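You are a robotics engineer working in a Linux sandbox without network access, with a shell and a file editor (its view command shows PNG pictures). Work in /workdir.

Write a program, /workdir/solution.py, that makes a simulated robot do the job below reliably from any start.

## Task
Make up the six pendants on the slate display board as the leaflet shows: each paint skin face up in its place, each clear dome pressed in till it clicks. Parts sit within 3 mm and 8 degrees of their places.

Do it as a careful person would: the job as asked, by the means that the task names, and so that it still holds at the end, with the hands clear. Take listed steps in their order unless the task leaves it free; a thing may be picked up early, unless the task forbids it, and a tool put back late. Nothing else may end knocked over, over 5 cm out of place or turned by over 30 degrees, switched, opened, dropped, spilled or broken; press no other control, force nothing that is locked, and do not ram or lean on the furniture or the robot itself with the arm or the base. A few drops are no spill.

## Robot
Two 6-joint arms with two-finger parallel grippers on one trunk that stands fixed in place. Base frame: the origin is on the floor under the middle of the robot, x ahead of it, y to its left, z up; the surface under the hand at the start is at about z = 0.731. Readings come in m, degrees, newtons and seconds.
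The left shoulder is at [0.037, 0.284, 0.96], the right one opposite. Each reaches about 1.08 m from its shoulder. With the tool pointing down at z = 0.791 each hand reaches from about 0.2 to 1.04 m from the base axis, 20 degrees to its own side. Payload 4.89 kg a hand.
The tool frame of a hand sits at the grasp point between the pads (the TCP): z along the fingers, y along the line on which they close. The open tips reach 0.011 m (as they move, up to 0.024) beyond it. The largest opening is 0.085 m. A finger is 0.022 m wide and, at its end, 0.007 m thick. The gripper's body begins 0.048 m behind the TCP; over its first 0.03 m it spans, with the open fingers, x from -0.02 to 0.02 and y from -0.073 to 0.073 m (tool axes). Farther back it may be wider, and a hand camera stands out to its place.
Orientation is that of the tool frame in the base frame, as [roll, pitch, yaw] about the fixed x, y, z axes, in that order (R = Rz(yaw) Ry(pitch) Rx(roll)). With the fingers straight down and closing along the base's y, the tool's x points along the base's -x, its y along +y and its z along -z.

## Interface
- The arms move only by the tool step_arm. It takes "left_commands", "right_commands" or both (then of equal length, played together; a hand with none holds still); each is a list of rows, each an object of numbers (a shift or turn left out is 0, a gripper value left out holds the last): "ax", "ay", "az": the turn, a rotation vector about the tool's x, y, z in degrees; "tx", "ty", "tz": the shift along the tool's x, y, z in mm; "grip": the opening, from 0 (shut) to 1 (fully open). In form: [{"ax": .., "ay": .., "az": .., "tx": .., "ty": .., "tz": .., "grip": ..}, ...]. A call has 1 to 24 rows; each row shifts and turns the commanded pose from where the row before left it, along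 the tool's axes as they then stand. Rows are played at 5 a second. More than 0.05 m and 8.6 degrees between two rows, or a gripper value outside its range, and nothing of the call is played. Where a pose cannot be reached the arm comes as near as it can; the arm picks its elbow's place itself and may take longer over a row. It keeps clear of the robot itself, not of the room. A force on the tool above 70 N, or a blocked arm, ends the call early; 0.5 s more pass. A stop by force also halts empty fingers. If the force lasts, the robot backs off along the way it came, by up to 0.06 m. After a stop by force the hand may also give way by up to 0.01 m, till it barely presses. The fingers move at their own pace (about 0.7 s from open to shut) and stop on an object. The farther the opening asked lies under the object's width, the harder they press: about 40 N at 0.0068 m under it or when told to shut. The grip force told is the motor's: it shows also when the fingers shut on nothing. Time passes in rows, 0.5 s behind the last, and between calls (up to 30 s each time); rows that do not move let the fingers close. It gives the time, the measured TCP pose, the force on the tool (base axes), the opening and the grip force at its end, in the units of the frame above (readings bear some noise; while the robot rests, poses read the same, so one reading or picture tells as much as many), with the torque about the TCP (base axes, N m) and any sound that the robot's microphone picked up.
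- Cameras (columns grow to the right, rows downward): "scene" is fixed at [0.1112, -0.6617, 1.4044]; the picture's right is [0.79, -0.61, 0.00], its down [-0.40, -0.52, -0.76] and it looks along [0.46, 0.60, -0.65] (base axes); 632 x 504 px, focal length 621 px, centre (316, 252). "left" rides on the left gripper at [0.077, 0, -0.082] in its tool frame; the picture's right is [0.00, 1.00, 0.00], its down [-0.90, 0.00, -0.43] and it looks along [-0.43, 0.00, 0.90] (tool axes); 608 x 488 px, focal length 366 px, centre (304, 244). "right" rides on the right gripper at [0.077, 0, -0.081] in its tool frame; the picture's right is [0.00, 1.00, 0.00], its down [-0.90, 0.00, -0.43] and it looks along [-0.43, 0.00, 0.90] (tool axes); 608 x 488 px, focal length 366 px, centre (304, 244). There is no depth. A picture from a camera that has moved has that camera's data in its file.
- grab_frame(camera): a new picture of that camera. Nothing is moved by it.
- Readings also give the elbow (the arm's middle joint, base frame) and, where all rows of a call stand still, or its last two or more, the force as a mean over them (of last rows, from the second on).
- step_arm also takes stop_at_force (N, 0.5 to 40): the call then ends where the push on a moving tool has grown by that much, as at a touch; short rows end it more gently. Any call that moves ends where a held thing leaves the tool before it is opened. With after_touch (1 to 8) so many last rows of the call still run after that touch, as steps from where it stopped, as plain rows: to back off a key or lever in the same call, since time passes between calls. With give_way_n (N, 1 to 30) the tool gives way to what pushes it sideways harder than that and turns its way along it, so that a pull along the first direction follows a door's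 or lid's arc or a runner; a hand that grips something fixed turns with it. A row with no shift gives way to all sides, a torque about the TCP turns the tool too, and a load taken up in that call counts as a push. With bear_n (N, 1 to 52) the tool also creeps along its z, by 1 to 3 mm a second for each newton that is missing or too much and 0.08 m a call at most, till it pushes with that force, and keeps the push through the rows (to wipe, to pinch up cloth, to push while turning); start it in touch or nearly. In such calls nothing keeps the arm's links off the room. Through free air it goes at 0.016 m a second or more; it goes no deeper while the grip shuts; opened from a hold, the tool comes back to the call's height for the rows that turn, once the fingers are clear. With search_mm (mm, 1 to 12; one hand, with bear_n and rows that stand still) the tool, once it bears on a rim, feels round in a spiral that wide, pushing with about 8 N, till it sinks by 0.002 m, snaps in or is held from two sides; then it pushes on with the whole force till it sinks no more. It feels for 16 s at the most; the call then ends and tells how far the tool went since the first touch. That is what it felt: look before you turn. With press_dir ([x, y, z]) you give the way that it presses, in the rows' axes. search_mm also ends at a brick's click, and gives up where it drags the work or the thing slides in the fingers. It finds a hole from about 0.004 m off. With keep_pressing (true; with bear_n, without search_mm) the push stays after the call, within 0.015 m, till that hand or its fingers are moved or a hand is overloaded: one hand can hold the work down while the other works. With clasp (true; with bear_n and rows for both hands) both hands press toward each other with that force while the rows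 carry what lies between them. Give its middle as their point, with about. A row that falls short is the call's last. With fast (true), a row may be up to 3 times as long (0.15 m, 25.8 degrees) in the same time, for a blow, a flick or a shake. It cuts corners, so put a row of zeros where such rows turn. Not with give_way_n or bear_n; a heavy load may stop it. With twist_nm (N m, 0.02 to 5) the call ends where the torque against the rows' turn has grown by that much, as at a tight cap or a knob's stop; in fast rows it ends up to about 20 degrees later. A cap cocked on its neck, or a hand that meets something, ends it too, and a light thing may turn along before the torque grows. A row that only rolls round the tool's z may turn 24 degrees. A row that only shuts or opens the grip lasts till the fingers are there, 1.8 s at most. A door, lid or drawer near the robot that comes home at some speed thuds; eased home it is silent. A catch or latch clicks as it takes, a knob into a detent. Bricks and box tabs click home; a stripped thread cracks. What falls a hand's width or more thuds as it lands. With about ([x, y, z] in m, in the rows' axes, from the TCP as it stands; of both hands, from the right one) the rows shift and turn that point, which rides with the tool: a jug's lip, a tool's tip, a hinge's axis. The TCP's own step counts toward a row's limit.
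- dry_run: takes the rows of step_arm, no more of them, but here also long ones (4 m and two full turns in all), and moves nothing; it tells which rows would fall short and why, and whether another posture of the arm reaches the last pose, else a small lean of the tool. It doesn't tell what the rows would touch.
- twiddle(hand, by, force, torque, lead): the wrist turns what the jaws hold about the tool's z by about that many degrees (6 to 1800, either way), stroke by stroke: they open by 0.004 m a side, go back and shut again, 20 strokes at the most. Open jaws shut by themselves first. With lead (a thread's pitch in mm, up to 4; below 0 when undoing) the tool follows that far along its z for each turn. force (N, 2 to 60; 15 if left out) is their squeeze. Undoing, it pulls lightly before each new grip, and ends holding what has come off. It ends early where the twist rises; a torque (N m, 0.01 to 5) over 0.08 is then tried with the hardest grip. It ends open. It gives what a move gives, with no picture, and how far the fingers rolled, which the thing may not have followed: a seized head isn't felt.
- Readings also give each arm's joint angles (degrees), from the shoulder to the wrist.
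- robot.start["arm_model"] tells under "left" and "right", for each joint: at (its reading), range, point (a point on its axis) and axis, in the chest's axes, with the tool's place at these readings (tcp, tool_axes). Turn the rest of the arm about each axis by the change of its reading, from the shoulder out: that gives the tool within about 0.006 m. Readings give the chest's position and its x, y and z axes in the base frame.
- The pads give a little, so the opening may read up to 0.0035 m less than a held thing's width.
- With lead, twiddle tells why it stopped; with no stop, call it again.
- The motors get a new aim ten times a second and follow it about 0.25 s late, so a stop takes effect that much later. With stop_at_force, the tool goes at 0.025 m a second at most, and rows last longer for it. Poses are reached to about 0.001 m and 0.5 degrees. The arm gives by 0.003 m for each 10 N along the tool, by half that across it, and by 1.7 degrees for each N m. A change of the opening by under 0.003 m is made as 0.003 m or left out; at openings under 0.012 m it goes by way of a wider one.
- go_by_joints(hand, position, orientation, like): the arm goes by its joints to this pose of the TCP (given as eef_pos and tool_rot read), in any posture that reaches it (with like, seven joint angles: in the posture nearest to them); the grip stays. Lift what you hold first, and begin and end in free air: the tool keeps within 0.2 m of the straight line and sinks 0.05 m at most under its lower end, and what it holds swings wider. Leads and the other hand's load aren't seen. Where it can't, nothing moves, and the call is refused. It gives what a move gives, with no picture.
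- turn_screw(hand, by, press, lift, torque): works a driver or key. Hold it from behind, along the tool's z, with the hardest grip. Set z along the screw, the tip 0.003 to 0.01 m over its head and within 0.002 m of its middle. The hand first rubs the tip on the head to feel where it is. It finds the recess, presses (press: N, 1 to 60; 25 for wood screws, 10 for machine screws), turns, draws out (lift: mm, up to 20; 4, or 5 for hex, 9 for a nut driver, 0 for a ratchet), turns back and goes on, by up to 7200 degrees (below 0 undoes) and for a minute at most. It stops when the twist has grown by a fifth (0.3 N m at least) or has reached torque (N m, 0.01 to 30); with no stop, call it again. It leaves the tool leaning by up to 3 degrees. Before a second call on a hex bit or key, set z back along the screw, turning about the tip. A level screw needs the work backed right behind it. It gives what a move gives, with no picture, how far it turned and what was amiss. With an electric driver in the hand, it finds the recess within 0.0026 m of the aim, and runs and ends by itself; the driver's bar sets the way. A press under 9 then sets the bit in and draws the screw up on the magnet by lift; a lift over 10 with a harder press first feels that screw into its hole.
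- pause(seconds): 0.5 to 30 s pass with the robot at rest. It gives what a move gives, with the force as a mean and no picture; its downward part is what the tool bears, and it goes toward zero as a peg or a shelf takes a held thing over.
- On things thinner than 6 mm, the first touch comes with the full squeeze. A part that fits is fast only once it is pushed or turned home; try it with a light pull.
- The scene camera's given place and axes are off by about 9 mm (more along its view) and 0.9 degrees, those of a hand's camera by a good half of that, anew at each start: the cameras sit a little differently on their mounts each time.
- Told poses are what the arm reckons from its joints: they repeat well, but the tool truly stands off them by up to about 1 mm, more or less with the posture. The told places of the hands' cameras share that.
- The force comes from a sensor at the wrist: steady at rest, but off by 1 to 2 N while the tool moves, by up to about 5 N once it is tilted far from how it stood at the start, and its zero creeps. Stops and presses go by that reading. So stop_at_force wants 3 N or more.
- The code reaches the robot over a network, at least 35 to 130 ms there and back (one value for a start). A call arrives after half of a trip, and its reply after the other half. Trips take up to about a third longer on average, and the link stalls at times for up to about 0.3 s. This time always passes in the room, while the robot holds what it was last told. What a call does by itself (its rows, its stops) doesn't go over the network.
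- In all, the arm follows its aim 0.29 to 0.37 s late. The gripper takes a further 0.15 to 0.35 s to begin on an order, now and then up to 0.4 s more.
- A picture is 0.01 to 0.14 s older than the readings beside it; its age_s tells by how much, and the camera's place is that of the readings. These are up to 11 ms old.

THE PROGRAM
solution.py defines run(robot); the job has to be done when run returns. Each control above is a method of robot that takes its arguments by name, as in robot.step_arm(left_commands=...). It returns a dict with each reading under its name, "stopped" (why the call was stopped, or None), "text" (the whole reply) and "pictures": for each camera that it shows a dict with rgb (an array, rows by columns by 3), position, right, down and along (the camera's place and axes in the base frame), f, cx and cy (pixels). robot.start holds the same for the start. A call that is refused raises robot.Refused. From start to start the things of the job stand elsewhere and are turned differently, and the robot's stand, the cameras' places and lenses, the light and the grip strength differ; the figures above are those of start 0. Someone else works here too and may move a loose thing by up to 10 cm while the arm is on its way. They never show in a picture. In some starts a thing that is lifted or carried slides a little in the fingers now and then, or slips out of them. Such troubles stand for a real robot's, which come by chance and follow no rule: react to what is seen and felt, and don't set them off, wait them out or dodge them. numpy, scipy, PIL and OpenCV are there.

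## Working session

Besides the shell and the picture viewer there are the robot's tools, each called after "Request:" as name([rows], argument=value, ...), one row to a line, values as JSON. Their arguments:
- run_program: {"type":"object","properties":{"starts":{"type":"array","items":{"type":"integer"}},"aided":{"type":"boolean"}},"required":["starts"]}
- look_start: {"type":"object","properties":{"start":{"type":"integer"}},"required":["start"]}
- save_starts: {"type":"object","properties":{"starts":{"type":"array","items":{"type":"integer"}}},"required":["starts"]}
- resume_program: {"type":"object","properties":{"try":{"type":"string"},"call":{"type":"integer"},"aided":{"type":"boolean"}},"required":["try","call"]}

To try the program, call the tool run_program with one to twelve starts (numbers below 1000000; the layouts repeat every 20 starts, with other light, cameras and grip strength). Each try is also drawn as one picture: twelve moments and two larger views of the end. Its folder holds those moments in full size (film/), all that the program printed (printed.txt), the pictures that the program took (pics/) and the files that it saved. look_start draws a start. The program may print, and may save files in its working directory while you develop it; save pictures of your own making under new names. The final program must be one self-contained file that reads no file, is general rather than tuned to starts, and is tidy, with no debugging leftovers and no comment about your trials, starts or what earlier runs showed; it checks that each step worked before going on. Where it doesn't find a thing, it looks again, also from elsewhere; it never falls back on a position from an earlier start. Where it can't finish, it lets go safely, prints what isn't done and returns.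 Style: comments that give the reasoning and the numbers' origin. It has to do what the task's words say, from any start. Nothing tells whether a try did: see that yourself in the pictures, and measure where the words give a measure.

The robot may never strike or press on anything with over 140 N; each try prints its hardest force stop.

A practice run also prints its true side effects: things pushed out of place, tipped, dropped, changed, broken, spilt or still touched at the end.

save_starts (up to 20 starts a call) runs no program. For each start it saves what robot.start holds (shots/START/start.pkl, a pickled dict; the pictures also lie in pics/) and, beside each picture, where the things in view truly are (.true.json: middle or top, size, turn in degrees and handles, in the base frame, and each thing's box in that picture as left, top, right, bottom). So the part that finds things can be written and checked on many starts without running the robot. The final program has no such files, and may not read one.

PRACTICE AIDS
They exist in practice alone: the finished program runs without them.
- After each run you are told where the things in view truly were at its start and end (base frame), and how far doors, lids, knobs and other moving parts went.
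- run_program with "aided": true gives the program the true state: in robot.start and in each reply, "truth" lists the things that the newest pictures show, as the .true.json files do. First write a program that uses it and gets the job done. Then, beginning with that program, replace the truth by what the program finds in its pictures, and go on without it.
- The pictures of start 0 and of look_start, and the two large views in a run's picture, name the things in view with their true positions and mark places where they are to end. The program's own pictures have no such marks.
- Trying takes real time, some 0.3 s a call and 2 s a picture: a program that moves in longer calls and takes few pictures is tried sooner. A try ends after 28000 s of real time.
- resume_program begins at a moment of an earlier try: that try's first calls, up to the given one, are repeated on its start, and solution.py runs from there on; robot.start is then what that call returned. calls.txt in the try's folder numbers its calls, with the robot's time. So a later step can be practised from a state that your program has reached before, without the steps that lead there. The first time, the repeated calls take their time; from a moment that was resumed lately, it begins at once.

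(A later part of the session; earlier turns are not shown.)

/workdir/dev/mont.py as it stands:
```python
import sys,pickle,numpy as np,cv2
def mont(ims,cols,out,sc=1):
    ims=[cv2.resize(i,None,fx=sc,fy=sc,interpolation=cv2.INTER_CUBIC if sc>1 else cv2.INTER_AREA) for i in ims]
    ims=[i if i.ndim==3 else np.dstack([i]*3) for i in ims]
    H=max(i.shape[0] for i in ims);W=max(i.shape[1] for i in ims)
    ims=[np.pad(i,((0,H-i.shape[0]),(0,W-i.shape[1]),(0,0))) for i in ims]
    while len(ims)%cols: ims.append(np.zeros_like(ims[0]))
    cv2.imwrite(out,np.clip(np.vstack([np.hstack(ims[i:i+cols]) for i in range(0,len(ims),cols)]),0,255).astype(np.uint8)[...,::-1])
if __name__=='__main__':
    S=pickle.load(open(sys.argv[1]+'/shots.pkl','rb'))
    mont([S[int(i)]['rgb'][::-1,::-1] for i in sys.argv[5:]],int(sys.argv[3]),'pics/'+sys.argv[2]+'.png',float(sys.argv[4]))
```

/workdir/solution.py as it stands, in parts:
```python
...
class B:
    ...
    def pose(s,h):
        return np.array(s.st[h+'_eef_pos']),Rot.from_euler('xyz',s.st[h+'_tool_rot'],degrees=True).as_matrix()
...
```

View /workdir/start0/pics/000_scene.png

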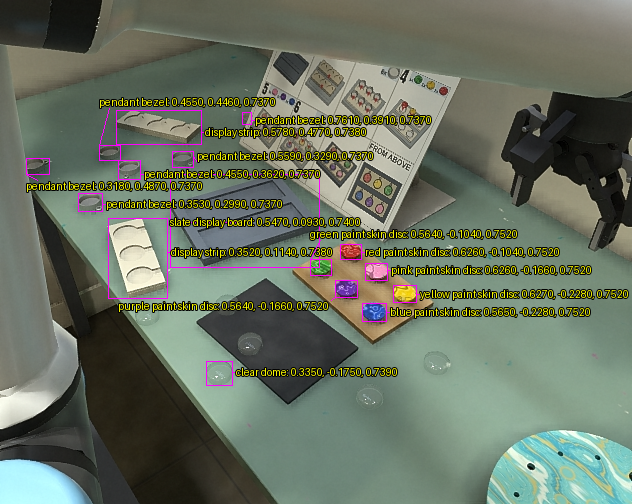

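```bash
cd /workdir && python3 dev/mont.py runs/003_start0 a 3 0.9 0 1 5 9 11 14 15 17 18 && cat solution.py | tail -40 && python3 - <<'E'
import pickle
S=pickle.load(open('runs/005_start20/shots.pkl','rb'))
print(S[0].keys()); 
import json
print(json.dumps(S[0]['truth'],default=str)[:1500])
st=pickle.load(open('shots/0/start.pkl','rb'))
print(st.keys()); print(st['arm_model'])
E
```

```text
    def look(s,h,pt,dist,yaw=0,tilt=25.5,name=''):
        R=rz(yaw)@DOWN@ry(tilt)
        along=R@np.array([-0.431,0,0.902])
        s.move(h,np.array(pt)-along*dist-R@CAMP,R)
        return s.shot(h,name)
    def save(s): pickle.dump(s.shots,open('shots.pkl','wb'))
def run(robot):
    import io,contextlib
    b=B(robot)
    with contextlib.redirect_stdout(io.StringIO()) as f:
        for h,s in(('left',1),('right',-1)):
            p,R=b.pose(h); p[2]=1.15; b.move(h,p,DOWN); p[0]-=.1
            for yaw,t in((0,0),(s*80,0),(s*80,15),(0,25),(-s*80,0)):
                b.move(h,p,rz(yaw)@DOWN@ry(t)); b.shot(h,'pano')
            b.move(h,p,DOWN)
    b.save()
    if abs(robot.start['left_eef_pos'][0]-.6634)>1e-4: return
    h='left'; rng=np.random.default_rng(0); out=[]
    b.move('right',[.5,-.5,1.1],DOWN)
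    def base(v): 
        t=b.pose(h)[1].T@np.array(v,float); return dict(tx=float(t[0]),ty=float(t[1]),tz=float(t[2]))
    for xy in((.45,.24),(.6,.1),(.66,-.16)):
        g0=np.array([*xy,.85]); rad=np.array([xy[0]-.06,xy[1]-.42,0]); rad/=np.linalg.norm(rad); tan=np.cross([0,0,1],rad)
        b.move(h,g0,DOWN)
        for name in('diag','diagdown','down','dither'):
            for rep in range(2):
                g=g0*1000+np.r_[rng.uniform(-3,3,2),0]; o=[]
                for it in range(4):
                    e=g-b.pose(h)[0]*1000
                    a=3*tan+[0,0,4]; Z=base([0,0,0])
                    rows={'diag':[base(a+e),Z,base(-a/2),base(-a/2),Z,Z],
                          'diagdown':[base(a+e),Z,base(-3*tan),base([0,0,-2]),base([0,0,-2]),Z,Z],
                          'down':[base(e+[0,0,4]),Z,base([0,0,-2]),base([0,0,-2]),Z,Z],
                          'dither':[base(a+e),base(-1.6*a),base(1*a),base(-.6*a),base(.2*a),Z,Z]}[name]
                    b.step(h,rows); e=b.pose(h)[0]*1000-g; o.append('(%.1f %.1f %.1f)'%(e@rad,e@tan,e[2]))
                b.up(robot.pause(seconds=2));e=b.pose(h)[0]*1000-g; o.append('P(%.1f %.1f %.1f)'%(e@rad,e@tan,e[2]))
                for k in range(2):
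                    b.step(h,[{'tz':1}]*2);e=b.pose(h)[0]*1000-g; o.append('D(%.1f %.1f %.1f)'%(e@rad,e@tan,e[2]))
                out.append(f'{xy} {name} '+' '.join(o))
    open('log.txt','w').write('\n'.join(out))
dict_keys(['position', 'right', 'down', 'along', 'f', 'cx', 'cy', 'age_s', 'rgb', 'name', 'hand', 'tcp', 'width', 'q', 'truth'])
[{"name": "slate display board", "centre": [0.547, 0.093, 0.754], "size": [0.21, 0.17, 0.018], "yaw": 170.0, "tilt": 0, "foot_top_z": [0.745, 0.763]}, {"name": "display strip", "centre": [0.352, 0.114, 0.752], "size": [0.176, 0.058, 0.014], "yaw": -104.0, "tilt": 0, "foot_top_z": [0.745, 0.759]}, {"name": "display strip", "centre": [0.578, 0.477, 0.752], "size": [0.176, 0.058, 0.014], "yaw": -60.0, "tilt": 0, "foot_top_z": [0.745, 0.759]}, {"name": "pendant bezel", "centre": [0.455, 0.362, 0.751], "size": [0.04, 0.05, 0.012], "yaw": 140.0, "tilt": 0, "foot_top_z": [0.745, 0.756]}, {"name": "red paint skin disc", "centre": [0.626, -0.104, 0.766], "size": [0.034, 0.034, 0.004], "yaw": -90.0, "tilt": 0, "foot_top_z": [0.764, 0.768]}, {"name": "pendant bezel", "centre": [0.318, 0.487, 0.751], "size": [0.04, 0.05, 0.012], "yaw": -79.0, "tilt": 0, "foot_top_z": [0.745, 0.756]}, {"name": "yellow paint skin disc", "centre": [0.627, -0.228, 0.766], "size": [0.034, 0.034, 0.004], "yaw": -90.0, "tilt": 0, "foot_top_z": [0.764, 0.768]}, {"name": "pendant bezel", "centre": [0.353, 0.299, 0.751], "size": [0.04, 0.05, 0.012], "yaw": -165.0, "tilt": 0, "foot_top_z": [0.745, 0.756]}, {"name": "green paint skin disc", "centre": [0.564, -0.104, 0.766], "size": [0.034, 0.034, 0.004], "yaw": -90.0, "tilt": 0, "foot_top_z": [0.764, 0.768]}, {"name": "pendant bezel", "centre": [0.559, 0.329, 0.751], "size": [0.04, 0.05, 0.012], "yaw": -169.0, "tilt": 0,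 "foot_top_z": [0.745, 0.756]}, {"name": "blue
dict_keys(['stopped', 'text', 'time', 'left_eef_pos', 'left_tool_rot', 'left_ft_force', 'left_torque', 'left_width', 'left_grasp_force', 'left_joint angles', 'left_elbow', 'right_eef_pos', 'right_tool_rot', 'right_ft_force', 'right_torque', 'right_width', 'right_grasp_force', 'right_joint angles', 'right_elbow', 'chest position', 'chest axes', 'pictures', 'arm_model'])
{'left': {'at': [9.67, 20.83, 0.0, 80.81, 101.63, 89.99, 9.66], 'range': [[-170.0, 170.0], [-95.0, 112.0], [0.0, 0.0], [2.0, 164.0], [-66.0, 273.0], [-170.0, 170.0], [-175.0, 175.0]], 'point': [[0.06, 0.42, 0.0], [0.0368, 0.284, 0.0], [0.0368, 0.284, 0.0], [0.2078, 0.3877, 0.3972], [0.5863, 0.3233, 0.3181], [0.565, 0.1981, 0.3181], [0.6635, 0.1813, 0.2181]], 'axis': [[0.0, 0.0, -1.0], [0.1679, 0.9858, 0.0], [0.0, 0.0, 0.0], [0.1679, 0.9858, 0.0], [-0.1679, -0.9858, 0.0], [0.9858, -0.1679, -0.0002], [0.0002, 0.0001, 1.0]], 'slides': [False, False, False, False, False, False, False], 'tcp': [0.6635, 0.1813, 0.0761], 'tool_axes': [[-1.0, 0.0001, 0.0002], [0.0001, 1.0, -0.0001], [-0.0002, -0.0001, -1.0]]}, 'right': {'at': [-15.02, 8.01, 0.0, 98.77, 106.86, 89.99, -14.95], 'range': [[-170.0, 170.0], [-95.0, 112.0], [0.0, 0.0], [2.0, 164.0], [-66.0, 273.0], [-170.0, 170.0], [-175.0, 175.0]], 'point': [[0.06, -0.42, 0.0], [0.0958, -0.2867, 0.0], [0.0958, -0.2867, 0.0], [0.119, -0.4286, 0.4208], [0.4815, -0.5259, 0.3077], [0.5144, -0.4032, 0.3077], [0.6111, -0.4291, 0.2078]], 'axis': [[0.0, 0.0, 1.0], [0.2592, 0.9658, 0.0], [0.0, 0.0, 0.0], [0.2592, 0.9658, 0.0], [-0.2592, -0.9658, 0.0], [-0.9658, 0.2592, -0.0014], [0.0014, -0.0001, -1.0]], 'slides': [False, False, False, False, False, False, False], 'tcp': [0.6113, -0.4292, 0.0657], 'tool_axes': [[-1.0, 0.0013, -0.0014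], [0.0013, 1.0, -0.0001], [0.0014, -0.0001, -1.0]]}}
```

View /workdir/pics/a.png

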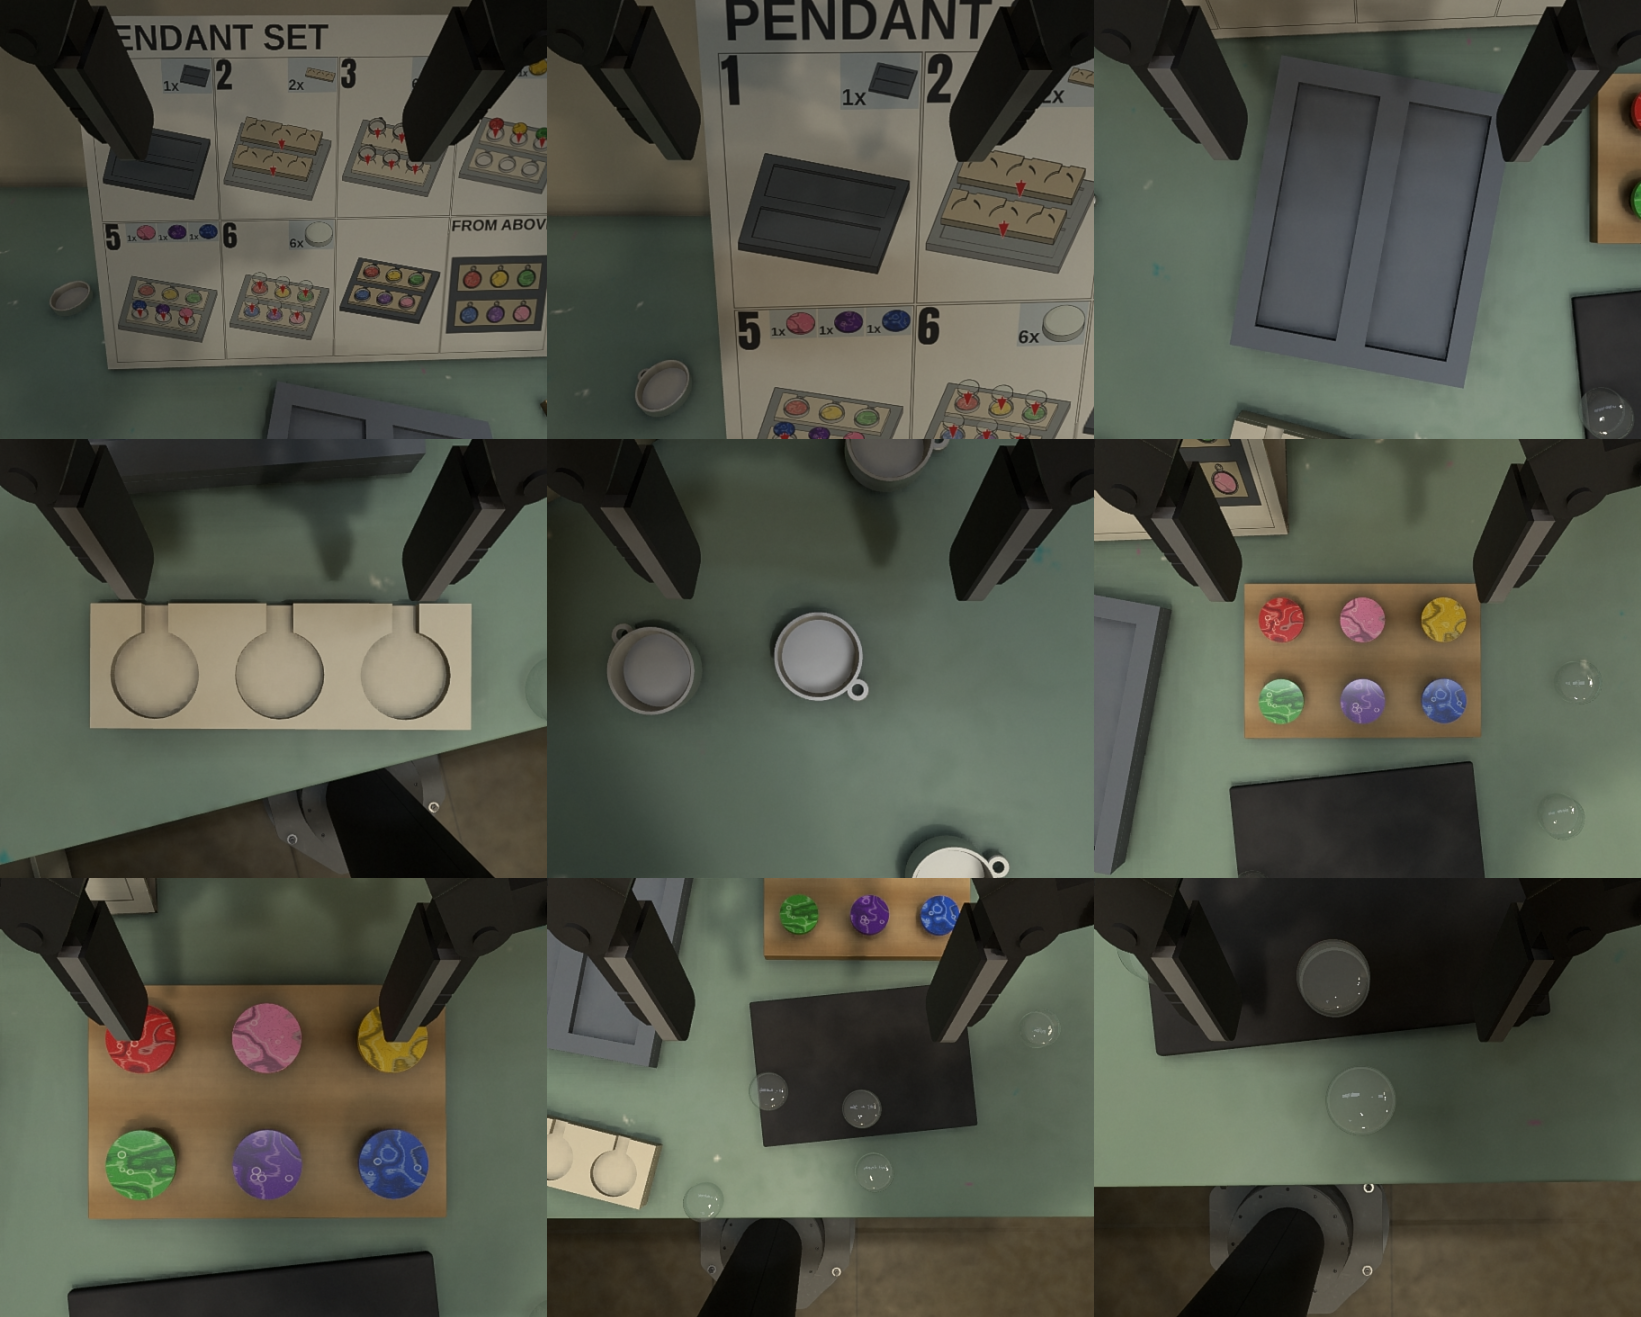

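```bash
cd /workdir && cat > dev/base1.py <<'E'
import numpy as np, pickle, time
from scipy.spatial.transform import Rotation as Rot
def rot(v): return Rot.from_rotvec(v,degrees=True).as_matrix()
def T(p=(0,0,0),R=None):
    M=np.eye(4); M[:3,3]=p
    if R is not None: M[:3,:3]=R
    return M
def rz(a): return rot([0,0,a])
DOWN=np.diag([-1.,1,-1])
def tool(p,yaw,lean=0): return T(p,rz(yaw)@DOWN@rot([0,lean,0]))
def tip(w): return np.sqrt(57.5**2-(w/2-5.6)**2)-33.3
def up(M,z,x=0,y=0): return T((x,y,z))@M
LOG=open('log.txt','w'); SH=[]
def log(*a): print(*a,file=LOG,flush=True)
class Arm:
    def __init__(s,robot,h):
        s.r=robot;s.h=h;s.read(robot.start);s.aim=s.pose.copy()
    def read(s,rep):
        h=s.h;s.rep=rep
        s.pose=T(np.array(rep[h+'_eef_pos'])*1000,Rot.from_euler('xyz',rep[h+'_tool_rot'],degrees=True).as_matrix())
        s.w=rep[h+'_width']*1000;s.F=np.array(rep[h+'_ft_force'])
    def rows(s,A,B,step=45):
        rv=Rot.from_matrix(A[:3,:3].T@B[:3,:3]).as_rotvec(degrees=True);d=B[:3,3]-A[:3,3]
        n=int(max(1,np.ceil(np.linalg.norm(d)/step),np.ceil(np.linalg.norm(rv)/8)))
        return [dict(zip(('ax','ay','az','tx','ty','tz'),map(float,np.r_[rv/n,(A[:3,:3]@rot(rv*i/n)).T@d/n]))) for i in range(n)]
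    def play(s,rows,tag='',**kw):
        for i in range(0,len(rows),24):
            rep=s.r.step_arm(**{s.h+'_commands':rows[i:i+24]},**kw);s.read(rep)
            if rep['stopped']: break
        known=('stopped','text','time','pictures','truth','chest')
        ex={k:v for k,v in rep.items() if not k.startswith(known+('left_','right_','left joints','right joints'))}
        log(tag,s.h,'t',rep['time'],'p',np.round(s.pose[:3,3],1),'err',np.round(s.pose[:3,3]-s.aim[:3,3],1),'w %.1f'%s.w,'tipz %.1f'%(s.pose[2,3]-tip(s.w)),'F',s.F,rep[s.h+'_torque'],rep[s.h+'_grasp_force'],rep['stopped'],ex)
        if rep['stopped'] or 'bear_n' in kw: s.aim=s.pose.copy()
        return rep
    def move(s,*goals,w=None,step=45,settle=1,tag='',**kw):
        rows=[]
        for g in goals: rows+=s.rows(s.aim,g,step);s.aim=g.copy()
        if w is not None: rows[0]['grip']=w/85
        return s.play(rows+[{}]*settle,tag,**kw)
    def grip(s,w): return s.play([{'grip':w/85},{},{}],'grip')
    def shot(s,name=''):
        rep=s.r.grab_frame(camera=s.h);d=dict(rep['pictures'][s.h]);d.update(name=name,hand=s.h,tcp=(s.pose[:3,3]/1000,s.pose[:3,:3]),width=s.w/1000,truth=rep.get('truth'))
        SH.append(d);log('shot',len(SH)-1,name,[(t['name'],t['centre'],t['yaw'],t['tilt'],t['foot_top_z']) for t in d['truth'] if 'centre' in t and np.hypot(*(np.array(t['centre'][:2])*1000-s.pose[:2,3]))<25])
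        return d['truth']
def save(): pickle.dump(SH,open('shots.pkl','wb'))
E
cat dev/base1.py - > solution.py <<'E'
def pick(a,xy,foot,yaw,w,h,name,sq=5):
    G=tool([*xy,foot+h+tip(w)],yaw)
    a.move(up(a.aim,max(0,860-a.aim[2,3])),up(G,100),w=85);a.shot(name+' high')
    a.move(up(G,35),settle=2);a.shot(name+' hover')
    a.grip(w+12);a.move(G,stop_at_force=6,settle=2,tag='down');a.shot(name+' around')
    a.grip(w-sq);a.shot(name+' gripped');a.move(up(G,20),up(G,80),step=20);a.shot(name+' lifted')
def place(a,xy,foot,yaw,w,h,name,search=True):
    G=tool([*xy,foot+h+tip(w)],yaw)
    a.move(up(G,60));a.shot(name+' over 60')
    a.move(up(G,14),step=15,settle=2);a.shot(name+' over 14')
    a.move(up(G,-1.5),step=1.5,stop_at_force=4,tag='seat');log('ABOVE',a.pose[2,3]-G[2,3]);a.shot(name+' touch')
    if search and a.pose[2,3]-G[2,3]>2:
        r=a.play([{}]*3,'search',bear_n=8,search_mm=3);log(r['text']);log('ABOVE',a.pose[2,3]-G[2,3]);a.shot(name+' searched')
    a.grip(w+6);a.shot(name+' released');a.move(up(a.aim,50),step=20);a.grip(85);a.shot(name+' done')
def run(robot):
    L=Arm(robot,'left');R=Arm(robot,'right');Z=731
    B=T((547,93,Z),rz(-10))
    at=lambda x,y:(B@[x,y,0,1])[:2]
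    try:
        pick(L,(352,114),Z,-104,58,6.5,'strip');place(L,at(0,-40),Z+13,-10,58,6.5,'strip')
        for c,yaw,x in(((559,329),-169,0),((455,362),140,-58)):
            xy=np.array(c)-(rz(yaw)@[0,4.8,0])[:2]
            pick(L,xy,Z,(yaw+360)%360-180,40,6,'bezel');place(L,at(x,-44),Z+22,-10-180 if False else 0,40,6,'bezel') if False else None
            break
    finally: save()
E
python3 - <<'E'
s=open('/workdir/solution.py').read()
i=s.index("        for c,yaw,x in((")
s=s[:i]+'''        for c,yaw,x,y0 in(((559,329),-169,0,-79),((455,362),140,-58,50)):
            xy=np.array(c)-(rz(yaw)@[0,4.8,0])[:2]
            turn=(-10-yaw+180)%360-180
            pick(L,xy,Z,y0,40,6,'bezel');place(L,at(x,-44),Z+22,y0+turn,40,6,'bezel')
        L.move(up(L.aim,100),tool((500,520,950),0))
        for c,x in(((564,-104),0),((564,-166),-58)):
            pick(R,c,Z+19,0,34,0.8,'skin',3);place(R,at(x,-44),Z+33.2,-10,34,0.8,'skin',False)
        pick(R,(335,-175),Z,0,34.6,4,'dome');place(R,at(0,-44),Z+30,-10,34.6,4,'dome',False)
        R.grip(0);G=tool([*at(0,-44),Z+45+tip(0)],-10);R.move(up(G,10));R.shot('press')
        for f in(4,8,8,8,8,8):
            r=R.move(up(R.aim,-15),step=1,stop_at_force=f,tag='press');log(r['text'])
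        for f in(15,30,48):
            r=R.play([{}]*5,'bear',bear_n=f);log(r['text'])
        R.move(up(G,50));R.grip(85);R.shot('pressed')
        R.move(up(G,120));R.shot('pressed')
    finally: save()
'''
open('/workdir/solution.py','w').write(s)
E
```

```text
(no output)
```

Request:
run_program(starts=[0], aided=true)

```text
start 0: the program ran to its end; ended at 216 s after 154 calls; force stops 0; side effects: none; picture: runs/008_start0/film.png
truly, at the start (base frame, m): slate display board middle [0.547, 0.093, 0.74], turned 170.0 degrees; display strip middle [0.352, 0.114, 0.738], turned -104.0 degrees; display strip middle [0.578, 0.477, 0.738], turned -60.0 degrees; pendant bezel middle [0.455, 0.362, 0.737], turned 140.0 degrees; red paint skin disc middle [0.626, -0.104, 0.752], turned -90.0 degrees; pendant bezel middle [0.318, 0.487, 0.737], turned -79.0 degrees; yellow paint skin disc middle [0.627, -0.228, 0.752], turned -90.0 degrees; pendant bezel middle [0.353, 0.299, 0.737], turned -165.0 degrees; green paint skin disc middle [0.564, -0.104, 0.752], turned -90.0 degrees; pendant bezel middle [0.559, 0.329, 0.737], turned -169.0 degrees; blue paint skin disc middle [0.565, -0.228, 0.752], turned -90.0 degrees; pendant bezel middle [0.761, 0.391, 0.737], turned -27.0 degrees; purple paint skin disc middle [0.564, -0.166, 0.752], turned -90.0 degrees; pendant bezel middle [0.455, 0.446, 0.737], turned -44.0 degrees; pink paint skin disc middle [0.626, -0.166, 0.752], turned -90.0 degrees; clear dome middle [0.335, -0.175, 0.739], turned 94.0 degrees
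truly, at the end (base frame, m): slate display board middle [0.546, 0.092, 0.74], turned 170.0 degrees; display strip middle [0.54, 0.053, 0.751], turned -10.0 degrees; display strip middle [0.578, 0.477, 0.738], turned -60.0 degrees; pendant bezel middle [0.489, 0.075, 0.764], turned -11.0 degrees; red paint skin disc middle [0.626, -0.104, 0.752], turned -90.0 degrees; pendant bezel middle [0.318, 0.487, 0.737], turned -79.0 degrees; yellow paint skin disc middle [0.627, -0.228, 0.752], turned -90.0 degrees; pendant bezel middle [0.353, 0.299, 0.737], turned -165.0 degrees; green paint skin disc middle [0.54, 0.048, 0.759], turned -96.0 degrees; pendant bezel middle [0.54, 0.054, 0.76], turned -7.0 degrees; blue paint skin disc middle [0.565, -0.228, 0.752], turned -90.0 degrees; purple paint skin disc middle [0.488, 0.07, 0.763], turned -95.0 degrees; pendant bezel middle [0.455, 0.446, 0.737], turned -44.0 degrees; pink paint skin disc middle [0.626, -0.166, 0.752], turned -90.0 degrees; clear dome middle [0.54, 0.049, 0.769], turned 83.0 degrees; clear dome middle [0.469, -0.328, 0.739], turned -82.0 degrees
```

```bash
cd /workdir && grep -v "^shot.*\[\]$" runs/008_start0/log.txt | grep -E "^(down|grip|seat|ABOVE|search|press|bear|shot.*(done|pressed|touch))" | cut -c1-260 | sed 's/the force on the tool changed.*/FORCE/' | head -90
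```

```text
grip left t 7.1 p [351.6 114.3 792. ] err [-0.4  0.3  0.3] w 70.6 tipz 776.1 F [ 0.2 -0.3  0.3] [0.03, 0.06, 0.02] 0.1 None {}
down left t 9.5 p [351.5 114.3 756.8] err [-0.5  0.3  0.1] w 70.6 tipz 740.9 F [0.4 0.1 0.3] [-0.01, 0.07, 0.02] 0.1 None {}
grip left t 11.3 p [351.5 114.3 756.8] err [-0.5  0.3  0.1] w 58.0 tipz 737.6 F [0.4 0.  0.6] [0.01, 0.07, 0.02] 23.7 None {}
seat left t 21.2 p [539.6  53.6 771.4] err [-0.5 -0.   3.2] w 58.0 tipz 752.2 F [ 0.4 -0.2 -0.4] [0.04, 0.06, -0.01] 23.7 stopped in row 11 (left hand): FORCE
ABOVE 1.6767670454302106
shot 7 strip touch [('display strip', [0.54, 0.053, 0.753], -10.0, 1, [0.745, 0.761])]
grip left t 22.9 p [539.7  53.6 771.5] err [0.1 0.  0.1] w 64.4 tipz 753.8 F [ 0.1 -0.2  0.4] [0.05, 0.02, -0.01] 0.0 None {}
grip left t 26.2 p [539.4  53.4 821.8] err [-0.2 -0.2  0.4] w 85.3 tipz 811.1 F [ 0.2  0.  -0.3] [0.01, 0.05, -0.03] 0.1 None {}
shot 9 strip done [('display strip', [0.54, 0.053, 0.751], -10.0, 0, [0.744, 0.758])]
grip left t 32.6 p [557.6 333.6 794.1] err [-0.5 -0.1 -0.3] w 52.6 tipz 773.8 F [ 0.5 -0.2  0.2] [0.02, 0.08, 0.02] 0.1 None {}
down left t 35.0 p [557.7 334.2 759.8] err [-0.4  0.5  0.4] w 52.6 tipz 739.5 F [ 0.7 -0.4  0.5] [0.08, 0.1, 0.02] 0.1 None {}
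grip left t 36.8 p [557.7 334.1 759.9] err [-0.4  0.4  0.5] w 40.0 tipz 737.5 F [ 0.7 -0.4  0.6] [0.08, 0.09, 0.02] 22.7 None {}
seat left t 48.3 p [539.7  49.3 783.5] err [ 0.3 -0.4  3.6] w 40.0 tipz 761.1 F [ 0.3  0.  -0.3] [0.0, 0.07, 0.01] 22.7 stopped in row 12 (left hand): FORCE
ABOVE 2.132325358427238
shot 17 bezel touch [('display strip', [0.541, 0.053, 0.751], -10.0, 0, [0.744, 0.758]), ('pendant bezel', [0.541, 0.055, 0.761], -10.0, 0, [0.755, 0.767])]
search left t 65.7 p [538.4  50.5 780.3] err [-1.3  1.2 -3.2] w 40.0 tipz 757.9 F [-7.2 -7.4  7.7] [-0.02, 0.17, -0.07] 23.4 None {'the left tool went since the first touch': [-0.0014, 0.0015, -0.002]}
ABOVE -1.0676746415728076
grip left t 67.8 p [538.3  50.5 780.3] err [-0.1  0.   0. ] w 46.1 tipz 758.8 F [-0.2 -0.4 -0.2] [0.07, 0.0, 0.0] 0.1 None {}
grip left t 71.2 p [540.4  52.9 826.9] err [ 2.   2.4 -3.4] w 85.3 tipz 816.2 F [ 0.6  0.1 -0.2] [-0.02, 0.09, 0.0] 0.2 None {}
shot 20 bezel done [('display strip', [0.539, 0.053, 0.751], -10.0, 0, [0.744, 0.758]), ('pendant bezel', [0.54, 0.055, 0.76], -10.0, 0, [0.754, 0.766])]
grip left t 77.5 p [465.2 369.5 792.5] err [ 7.1  3.8 -1.9] w 51.8 tipz 772.0 F [ 0.1 -0.7  1.1] [0.12, 0.02, 0.01] 0.2 None {}
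down left t 80.0 p [465.6 369.9 757.5] err [ 7.5  4.2 -1.9] w 51.8 tipz 737.0 F [0.7 0.1 0.3] [-0.04, 0.11, 0.02] 0.0 None {}
grip left t 81.7 p [465.6 369.9 757.6] err [ 7.5  4.2 -1.8] w 40.0 tipz 735.2 F [ 0.8 -0.1  0.7] [-0.01, 0.12, 0.02] 22.9 None {}
seat left t 92.3 p [484.5  63.6 784.3] err [2.3 3.9 4.4] w 40.0 tipz 761.9 F [-0.7 -0.5  1.3] [0.04, -0.06, 0.01] 22.9 stopped in row 8 (left hand): FORCE
ABOVE 2.9323253584271924
shot 28 bezel touch [('pendant bezel', [0.487, 0.077, 0.764], -11.0, 1, [0.758, 0.77])]
search left t 109.7 p [485.   60.6 782.2] err [ 0.5 -3.  -2.1] w 40.0 tipz 759.8 F [ 2.5 -0.4  6.2] [0.1, 0.11, -0.02] 23.2 None {'the left tool went since the first touch': [0.0005, -0.0028, -0.0021]}
ABOVE 0.8323253584272834
grip left t 111.8 p [485.   60.8 782.3] err [0.  0.2 0.1] w 46.1 tipz 760.8 F [0.4 0.  0.3] [-0.01, 0.07, 0.0] 0.1 None {}
grip left t 115.4 p [483.1  61.2 829.1] err [-1.9  0.6 -3.1] w 85.3 tipz 818.4 F [ 0.5 -0.4 -0.1] [0.05, 0.1, 0.0] 0.1 None {}
shot 31 bezel done [('pendant bezel', [0.488, 0.074, 0.764], -11.0, 0, [0.758, 0.77])]
grip right t 125.9 p [ 563.9 -104.2  808.6] err [-0.1 -0.2 -0.3] w 46.1 tipz 787.1 F [ 0.2 -0.7  0.8] [0.09, 0.06, 0.01] 0.0 None {}
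down right t 128.3 p [ 563.7 -104.3  773.3] err [-0.3 -0.3 -0.6] w 46.1 tipz 751.8 F [-0.4 -0.5  0.5] [0.08, -0.03, 0.01] 0.1 None {}
grip right t 129.9 p [ 563.7 -104.3  773.5] err [-0.3 -0.3 -0.4] w 33.8 tipz 750.4 F [-0.4 -0.4  0.8] [0.07, -0.03, 0.0] 17.6 None {}
seat right t 138.4 p [538.9  49.2 789. ] err [-0.5 -0.5  2.4] w 33.8 tipz 765.9 F [-0.1 -1.   1.7] [0.15, -0.01, 0.01] 16.8 stopped in row 12 (right hand): FORCE
ABOVE 0.9414159155857078
shot 39 skin touch [('display strip', [0.539, 0.053, 0.751], -10.0, 0, [0.744, 0.758]), ('green paint skin disc', [0.539, 0.05, 0.768], -100.0, 0, [0.765, 0.77]), ('pendant bezel', [0.539, 0.055, 0.76], -10.0, 0, [0.754, 0.766])]
grip right t 140.2 p [538.9  49.2 789. ] err [0. 0. 0.] w 39.6 tipz 766.6 F [-0.2 -0.9  0.7] [0.14, 0.0, 0.01] 0.1 None {}
grip right t 143.6 p [538.8  49.5 839.3] err [-0.1  0.3  0.3] w 85.3 tipz 828.6 F [ 0.1 -1.   0. ] [0.13, 0.03, -0.02] 0.0 None {}
shot 41 skin done [('display strip', [0.539, 0.053, 0.751], -10.0, 0, [0.744, 0.758]), ('green paint skin disc', [0.539, 0.049, 0.759], -99.0, 0, [0.757, 0.761]), ('pendant bezel', [0.539, 0.055, 0.76], -10.0, 0, [0.754, 0.766])]
grip right t 149.4 p [ 564.  -165.9  808.6] err [ 0.   0.1 -0.3] w 46.4 tipz 787.2 F [ 0.1 -1.3  0.9] [0.18, 0.04, 0.01] 0.1 None {}
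down right t 151.9 p [ 563.7 -165.7  773.6] err [-0.3  0.3 -0.3] w 46.4 tipz 752.2 F [ 0.6 -1.2  0.4] [0.18, 0.12, 0.02] 0.0 None {}
grip right t 153.8 p [ 563.7 -165.7  773.7] err [-0.3  0.3 -0.2] w 33.8 tipz 750.6 F [ 0.6 -1.3  0.5] [0.18, 0.11, 0.01] 17.9 None {}
seat right t 162.1 p [482.2  60.5 793.1] err [-0.   0.8  6.5] w 33.8 tipz 770.0 F [-0.3 -0.4  1.1] [0.08, -0.01, 0.0] 17.7 stopped in row 9 (right hand): FORCE
ABOVE 5.0414159155857305
shot 49 skin touch [('pendant bezel', [0.488, 0.074, 0.764], -11.0, 2, [0.757, 0.771]), ('purple paint skin disc', [0.483, 0.061, 0.771], -100.0, 0, [0.769, 0.774])]
grip right t 163.9 p [482.2  60.6 793.2] err [0.  0.1 0.1] w 39.6 tipz 770.8 F [-0.3 -0.4  0.5] [0.06, -0.01, 0.01] 0.0 None {}
grip right t 167.5 p [481.9  60.5 843.2] err [-0.3  0.   0.1] w 85.3 tipz 832.5 F [ 0.2 -0.6 -0.6] [0.11, 0.04, 0.0] 0.1 None {}
shot 51 skin done [('pendant bezel', [0.488, 0.075, 0.764], -11.0, 0, [0.758, 0.77]), ('purple paint skin disc', [0.487, 0.07, 0.763], -95.0, 0, [0.761, 0.765])]
grip right t 173.7 p [ 335.3 -175.8  793.9] err [ 0.3 -0.8  0.9] w 47.2 tipz 772.6 F [-0.6 -0.2  1.3] [0.04, -0.06, 0.01] 0.0 None {}
down right t 176.1 p [ 335.2 -175.9  759. ] err [ 0.2 -0.9  1. ] w 47.2 tipz 737.7 F [ 0.  -0.6  0.5] [0.09, 0.02, 0.01] 0.0 None {}
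grip right t 177.8 p [ 335.2 -175.9  759.1] err [ 0.2 -0.9  1.1] w 34.6 tipz 736.1 F [ 0.  -0.8  0.2] [0.11, 0.01, 0.02] 22.5 None {}
seat right t 186.8 p [539.5  49.  790.4] err [ 0.1 -0.7  3.9] w 34.6 tipz 767.4 F [ 0.  -1.   1.7] [0.14, 0.02, 0.0] 22.8 stopped in row 11 (right hand): FORCE
ABOVE 2.4029308045259086
shot 59 dome touch [('display strip', [0.539, 0.053, 0.751], -10.0, 0, [0.744, 0.758]), ('green paint skin disc', [0.54, 0.048, 0.759], -96.0, 0, [0.757, 0.761]), ('pendant bezel', [0.54, 0.054, 0.76], -7.0, 0, [0.754, 0.766]), ('clear dome', [0.539, 0.049, 0.
grip right t 188.5 p [539.5  49.  790.4] err [0. 0. 0.] w 40.3 tipz 768.1 F [ 0.1 -0.9  1.1] [0.13, 0.03, 0.0] 0.1 None {}
grip right t 191.9 p [539.8  49.  840.8] err [0.3 0.  0.4] w 85.3 tipz 830.1 F [ 0.1 -0.7 -0.5] [0.09, 0.04, 0.0] 0.0 None {}
shot 61 dome done [('display strip', [0.539, 0.053, 0.751], -10.0, 0, [0.744, 0.758]), ('green paint skin disc', [0.54, 0.048, 0.759], -96.0, 0, [0.757, 0.761]), ('pendant bezel', [0.54, 0.054, 0.76], -7.0, 0, [0.754, 0.766]), ('clear dome', [0.539, 0.049, 0.7
grip right t 194.4 p [539.8  49.  840.8] err [0.3 0.  0.4] w 0.0 tipz 816.9 F [ 0.3 -0.8 -0.3] [0.1, 0.05, -0.01] 31.4 None {}
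press right t 198.4 p [539.3  49.7 801.3] err [-0.1  0.   6.4] w 0.0 tipz 777.4 F [ 0.3 -1.1  1.6] [0.16, 0.07, 0.0] 31.4 stopped in row 11 (right hand): FORCE
press right t 200.1 p [539.5  49.8 801.3] err [ 0.2  0.1 15. ] w 0.0 tipz 777.4 F [-0.2 -1.2  2.7] [0.16, 0.03, 0.01] 31.4 stopped in row 6 (right hand): FORCE
press right t 201.8 p [539.6  49.8 801.3] err [ 0.1  0.  15. ] w 0.0 tipz 777.4 F [ 0.  -1.6  2.6] [0.21, 0.08, 0.01] 31.4 stopped in row 6 (right hand): FORCE
press right t 203.4 p [539.7  49.8 801.3] err [ 0.1  0.  15. ] w 0.0 tipz 777.4 F [ 0.2 -1.3  2.1] [0.17, 0.1, 0.01] 31.3 stopped in row 5 (right hand): FORCE
press right t 205.0 p [539.7  49.8 801.3] err [ 0.  0. 15.] w 0.0 tipz 777.4 F [ 0.5 -1.4  2.1] [0.17, 0.16, 0.02] 31.3 stopped in row 5 (right hand): FORCE
press right t 206.6 p [539.8  49.9 801.3] err [ 0.1  0.1 15. ] w 0.0 tipz 777.4 F [ 0.3 -1.   2. ] [0.11, 0.12, 0.01] 31.5 stopped in row 5 (right hand): FORCE
bear right t 208.3 p [540.   49.9 801.1] err [ 0.2  0.  -0.2] w 0.0 tipz 777.2 F [-2.2 -3.  14.2] [0.0, 0.22, 0.0] 29.8 None {}
bear right t 209.9 p [540.1  49.8 799.7] err [ 0.1 -0.1 -1.4] w 0.0 tipz 775.8 F [-6.5 -6.2 29.6] [-0.07, 0.24, -0.02] 30.0 None {'heard': 'snap'}
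bear right t 211.6 p [540.3  49.8 799.5] err [ 0.2  0.  -0.2] w 0.0 tipz 775.6 F [ -8.2 -10.8  46.7] [-0.23, 0.29, -0.02] 29.7 None {}
grip right t 215.0 p [539.   49.5 828.6] err [ -0.4  -0.2 -21.3] w 85.3 tipz 817.9 F [-0.6 -1.2 -0.6] [0.17, -0.06, -0.01] 0.0 None {}
shot 63 pressed [('display strip', [0.54, 0.053, 0.751], -10.0, 0, [0.744, 0.758]), ('green paint skin disc', [0.54, 0.048, 0.759], -96.0, 0, [0.757, 0.761]), ('pendant bezel', [0.54, 0.054, 0.76], -7.0, 0, [0.754, 0.766]), ('clear dome', [0.54, 0.049, 0.769],
shot 64 pressed [('display strip', [0.54, 0.053, 0.751], -10.0, 0, [0.744, 0.758]), ('green paint skin disc', [0.54, 0.048, 0.759], -96.0, 0, [0.757, 0.761]), ('pendant bezel', [0.54, 0.054, 0.76], -7.0, 0, [0.754, 0.766]), ('clear dome', [0.54, 0.049, 0.769],
```

View /workdir/runs/008_start0/film.png

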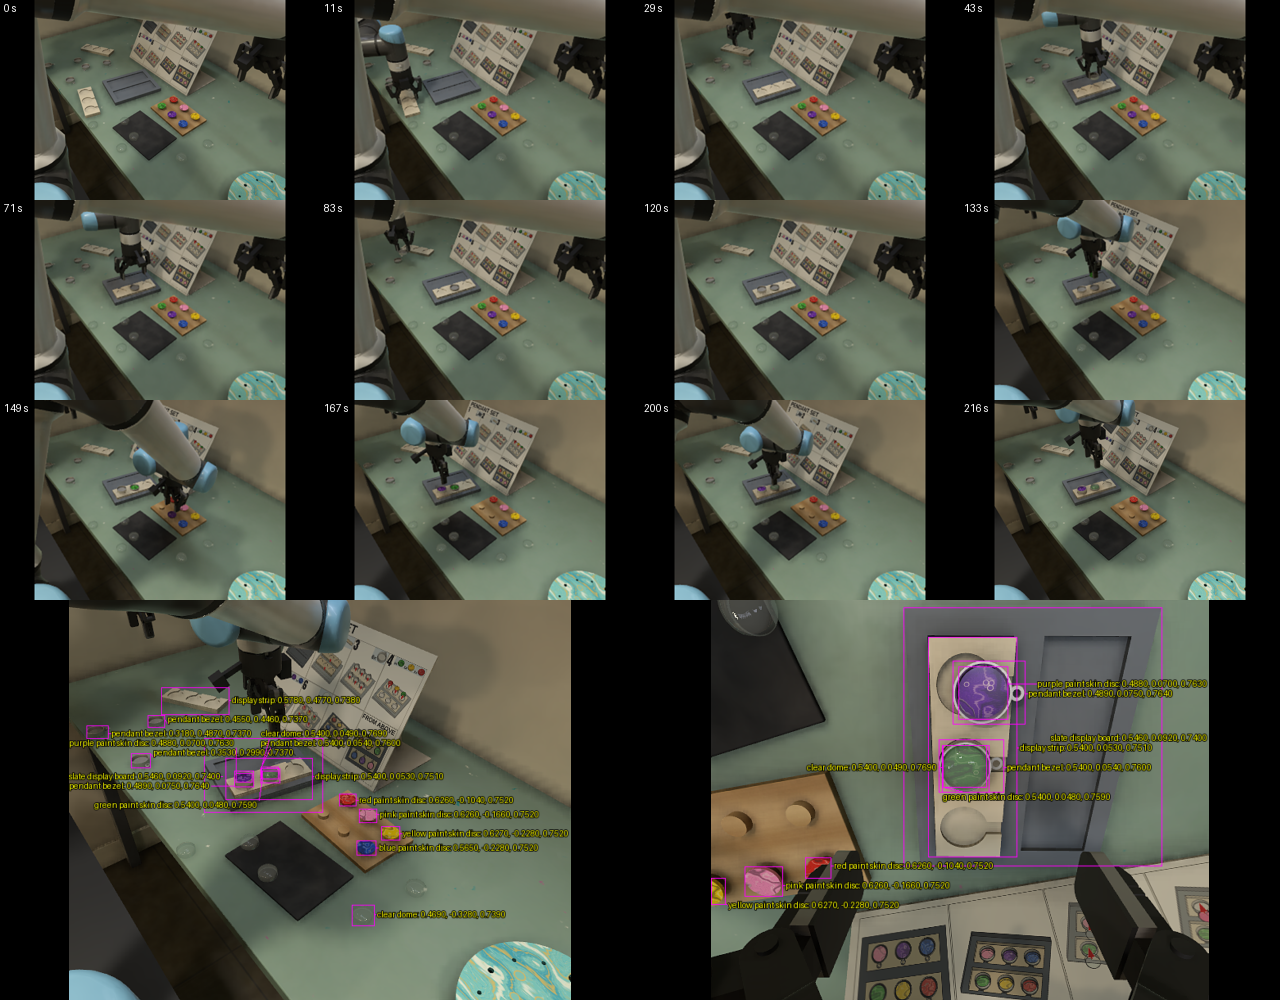

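```bash
cd /workdir && grep "^shot" runs/008_start0/log.txt | cut -d'[' -f1 | tr '\n' ';' ; python3 dev/mont.py runs/008_start0 a 4 0.75 1 4 5 6 11 14 15 16 33 36 37 38 53 56 57 58
```

```text
shot 0 strip high ;shot 1 strip hover ;shot 2 strip around ;shot 3 strip gripped ;shot 4 strip lifted ;shot 5 strip over 60 ;shot 6 strip over 14 ;shot 7 strip touch ;shot 8 strip released ;shot 9 strip done ;shot 10 bezel high ;shot 11 bezel hover ;shot 12 bezel around ;shot 13 bezel gripped ;shot 14 bezel lifted ;shot 15 bezel over 60 ;shot 16 bezel over 14 ;shot 17 bezel touch ;shot 18 bezel searched ;shot 19 bezel released ;shot 20 bezel done ;shot 21 bezel high ;shot 22 bezel hover ;shot 23 bezel around ;shot 24 bezel gripped ;shot 25 bezel lifted ;shot 26 bezel over 60 ;shot 27 bezel over 14 ;shot 28 bezel touch ;shot 29 bezel searched ;shot 30 bezel released ;shot 31 bezel done ;shot 32 skin high ;shot 33 skin hover ;shot 34 skin around ;shot 35 skin gripped ;shot 36 skin lifted ;shot 37 skin over 60 ;shot 38 skin over 14 ;shot 39 skin touch ;shot 40 skin released ;shot 41 skin done ;shot 42 skin high ;shot 43 skin hover ;shot 44 skin around ;shot 45 skin gripped ;shot 46 skin lifted ;shot 47 skin over 60 ;shot 48 skin over 14 ;shot 49 skin touch ;shot 50 skin released ;shot 51 skin done ;shot 52 dome high ;shot 53 dome hover ;shot 54 dome around ;shot 55 dome gripped ;shot 56 dome lifted ;shot 57 dome over 60 ;shot 58 dome over 14 ;shot 59 dome touch ;shot 60 dome released ;shot 61 dome done ;shot 62 press ;shot 63 pressed ;shot 64 pressed ;
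```

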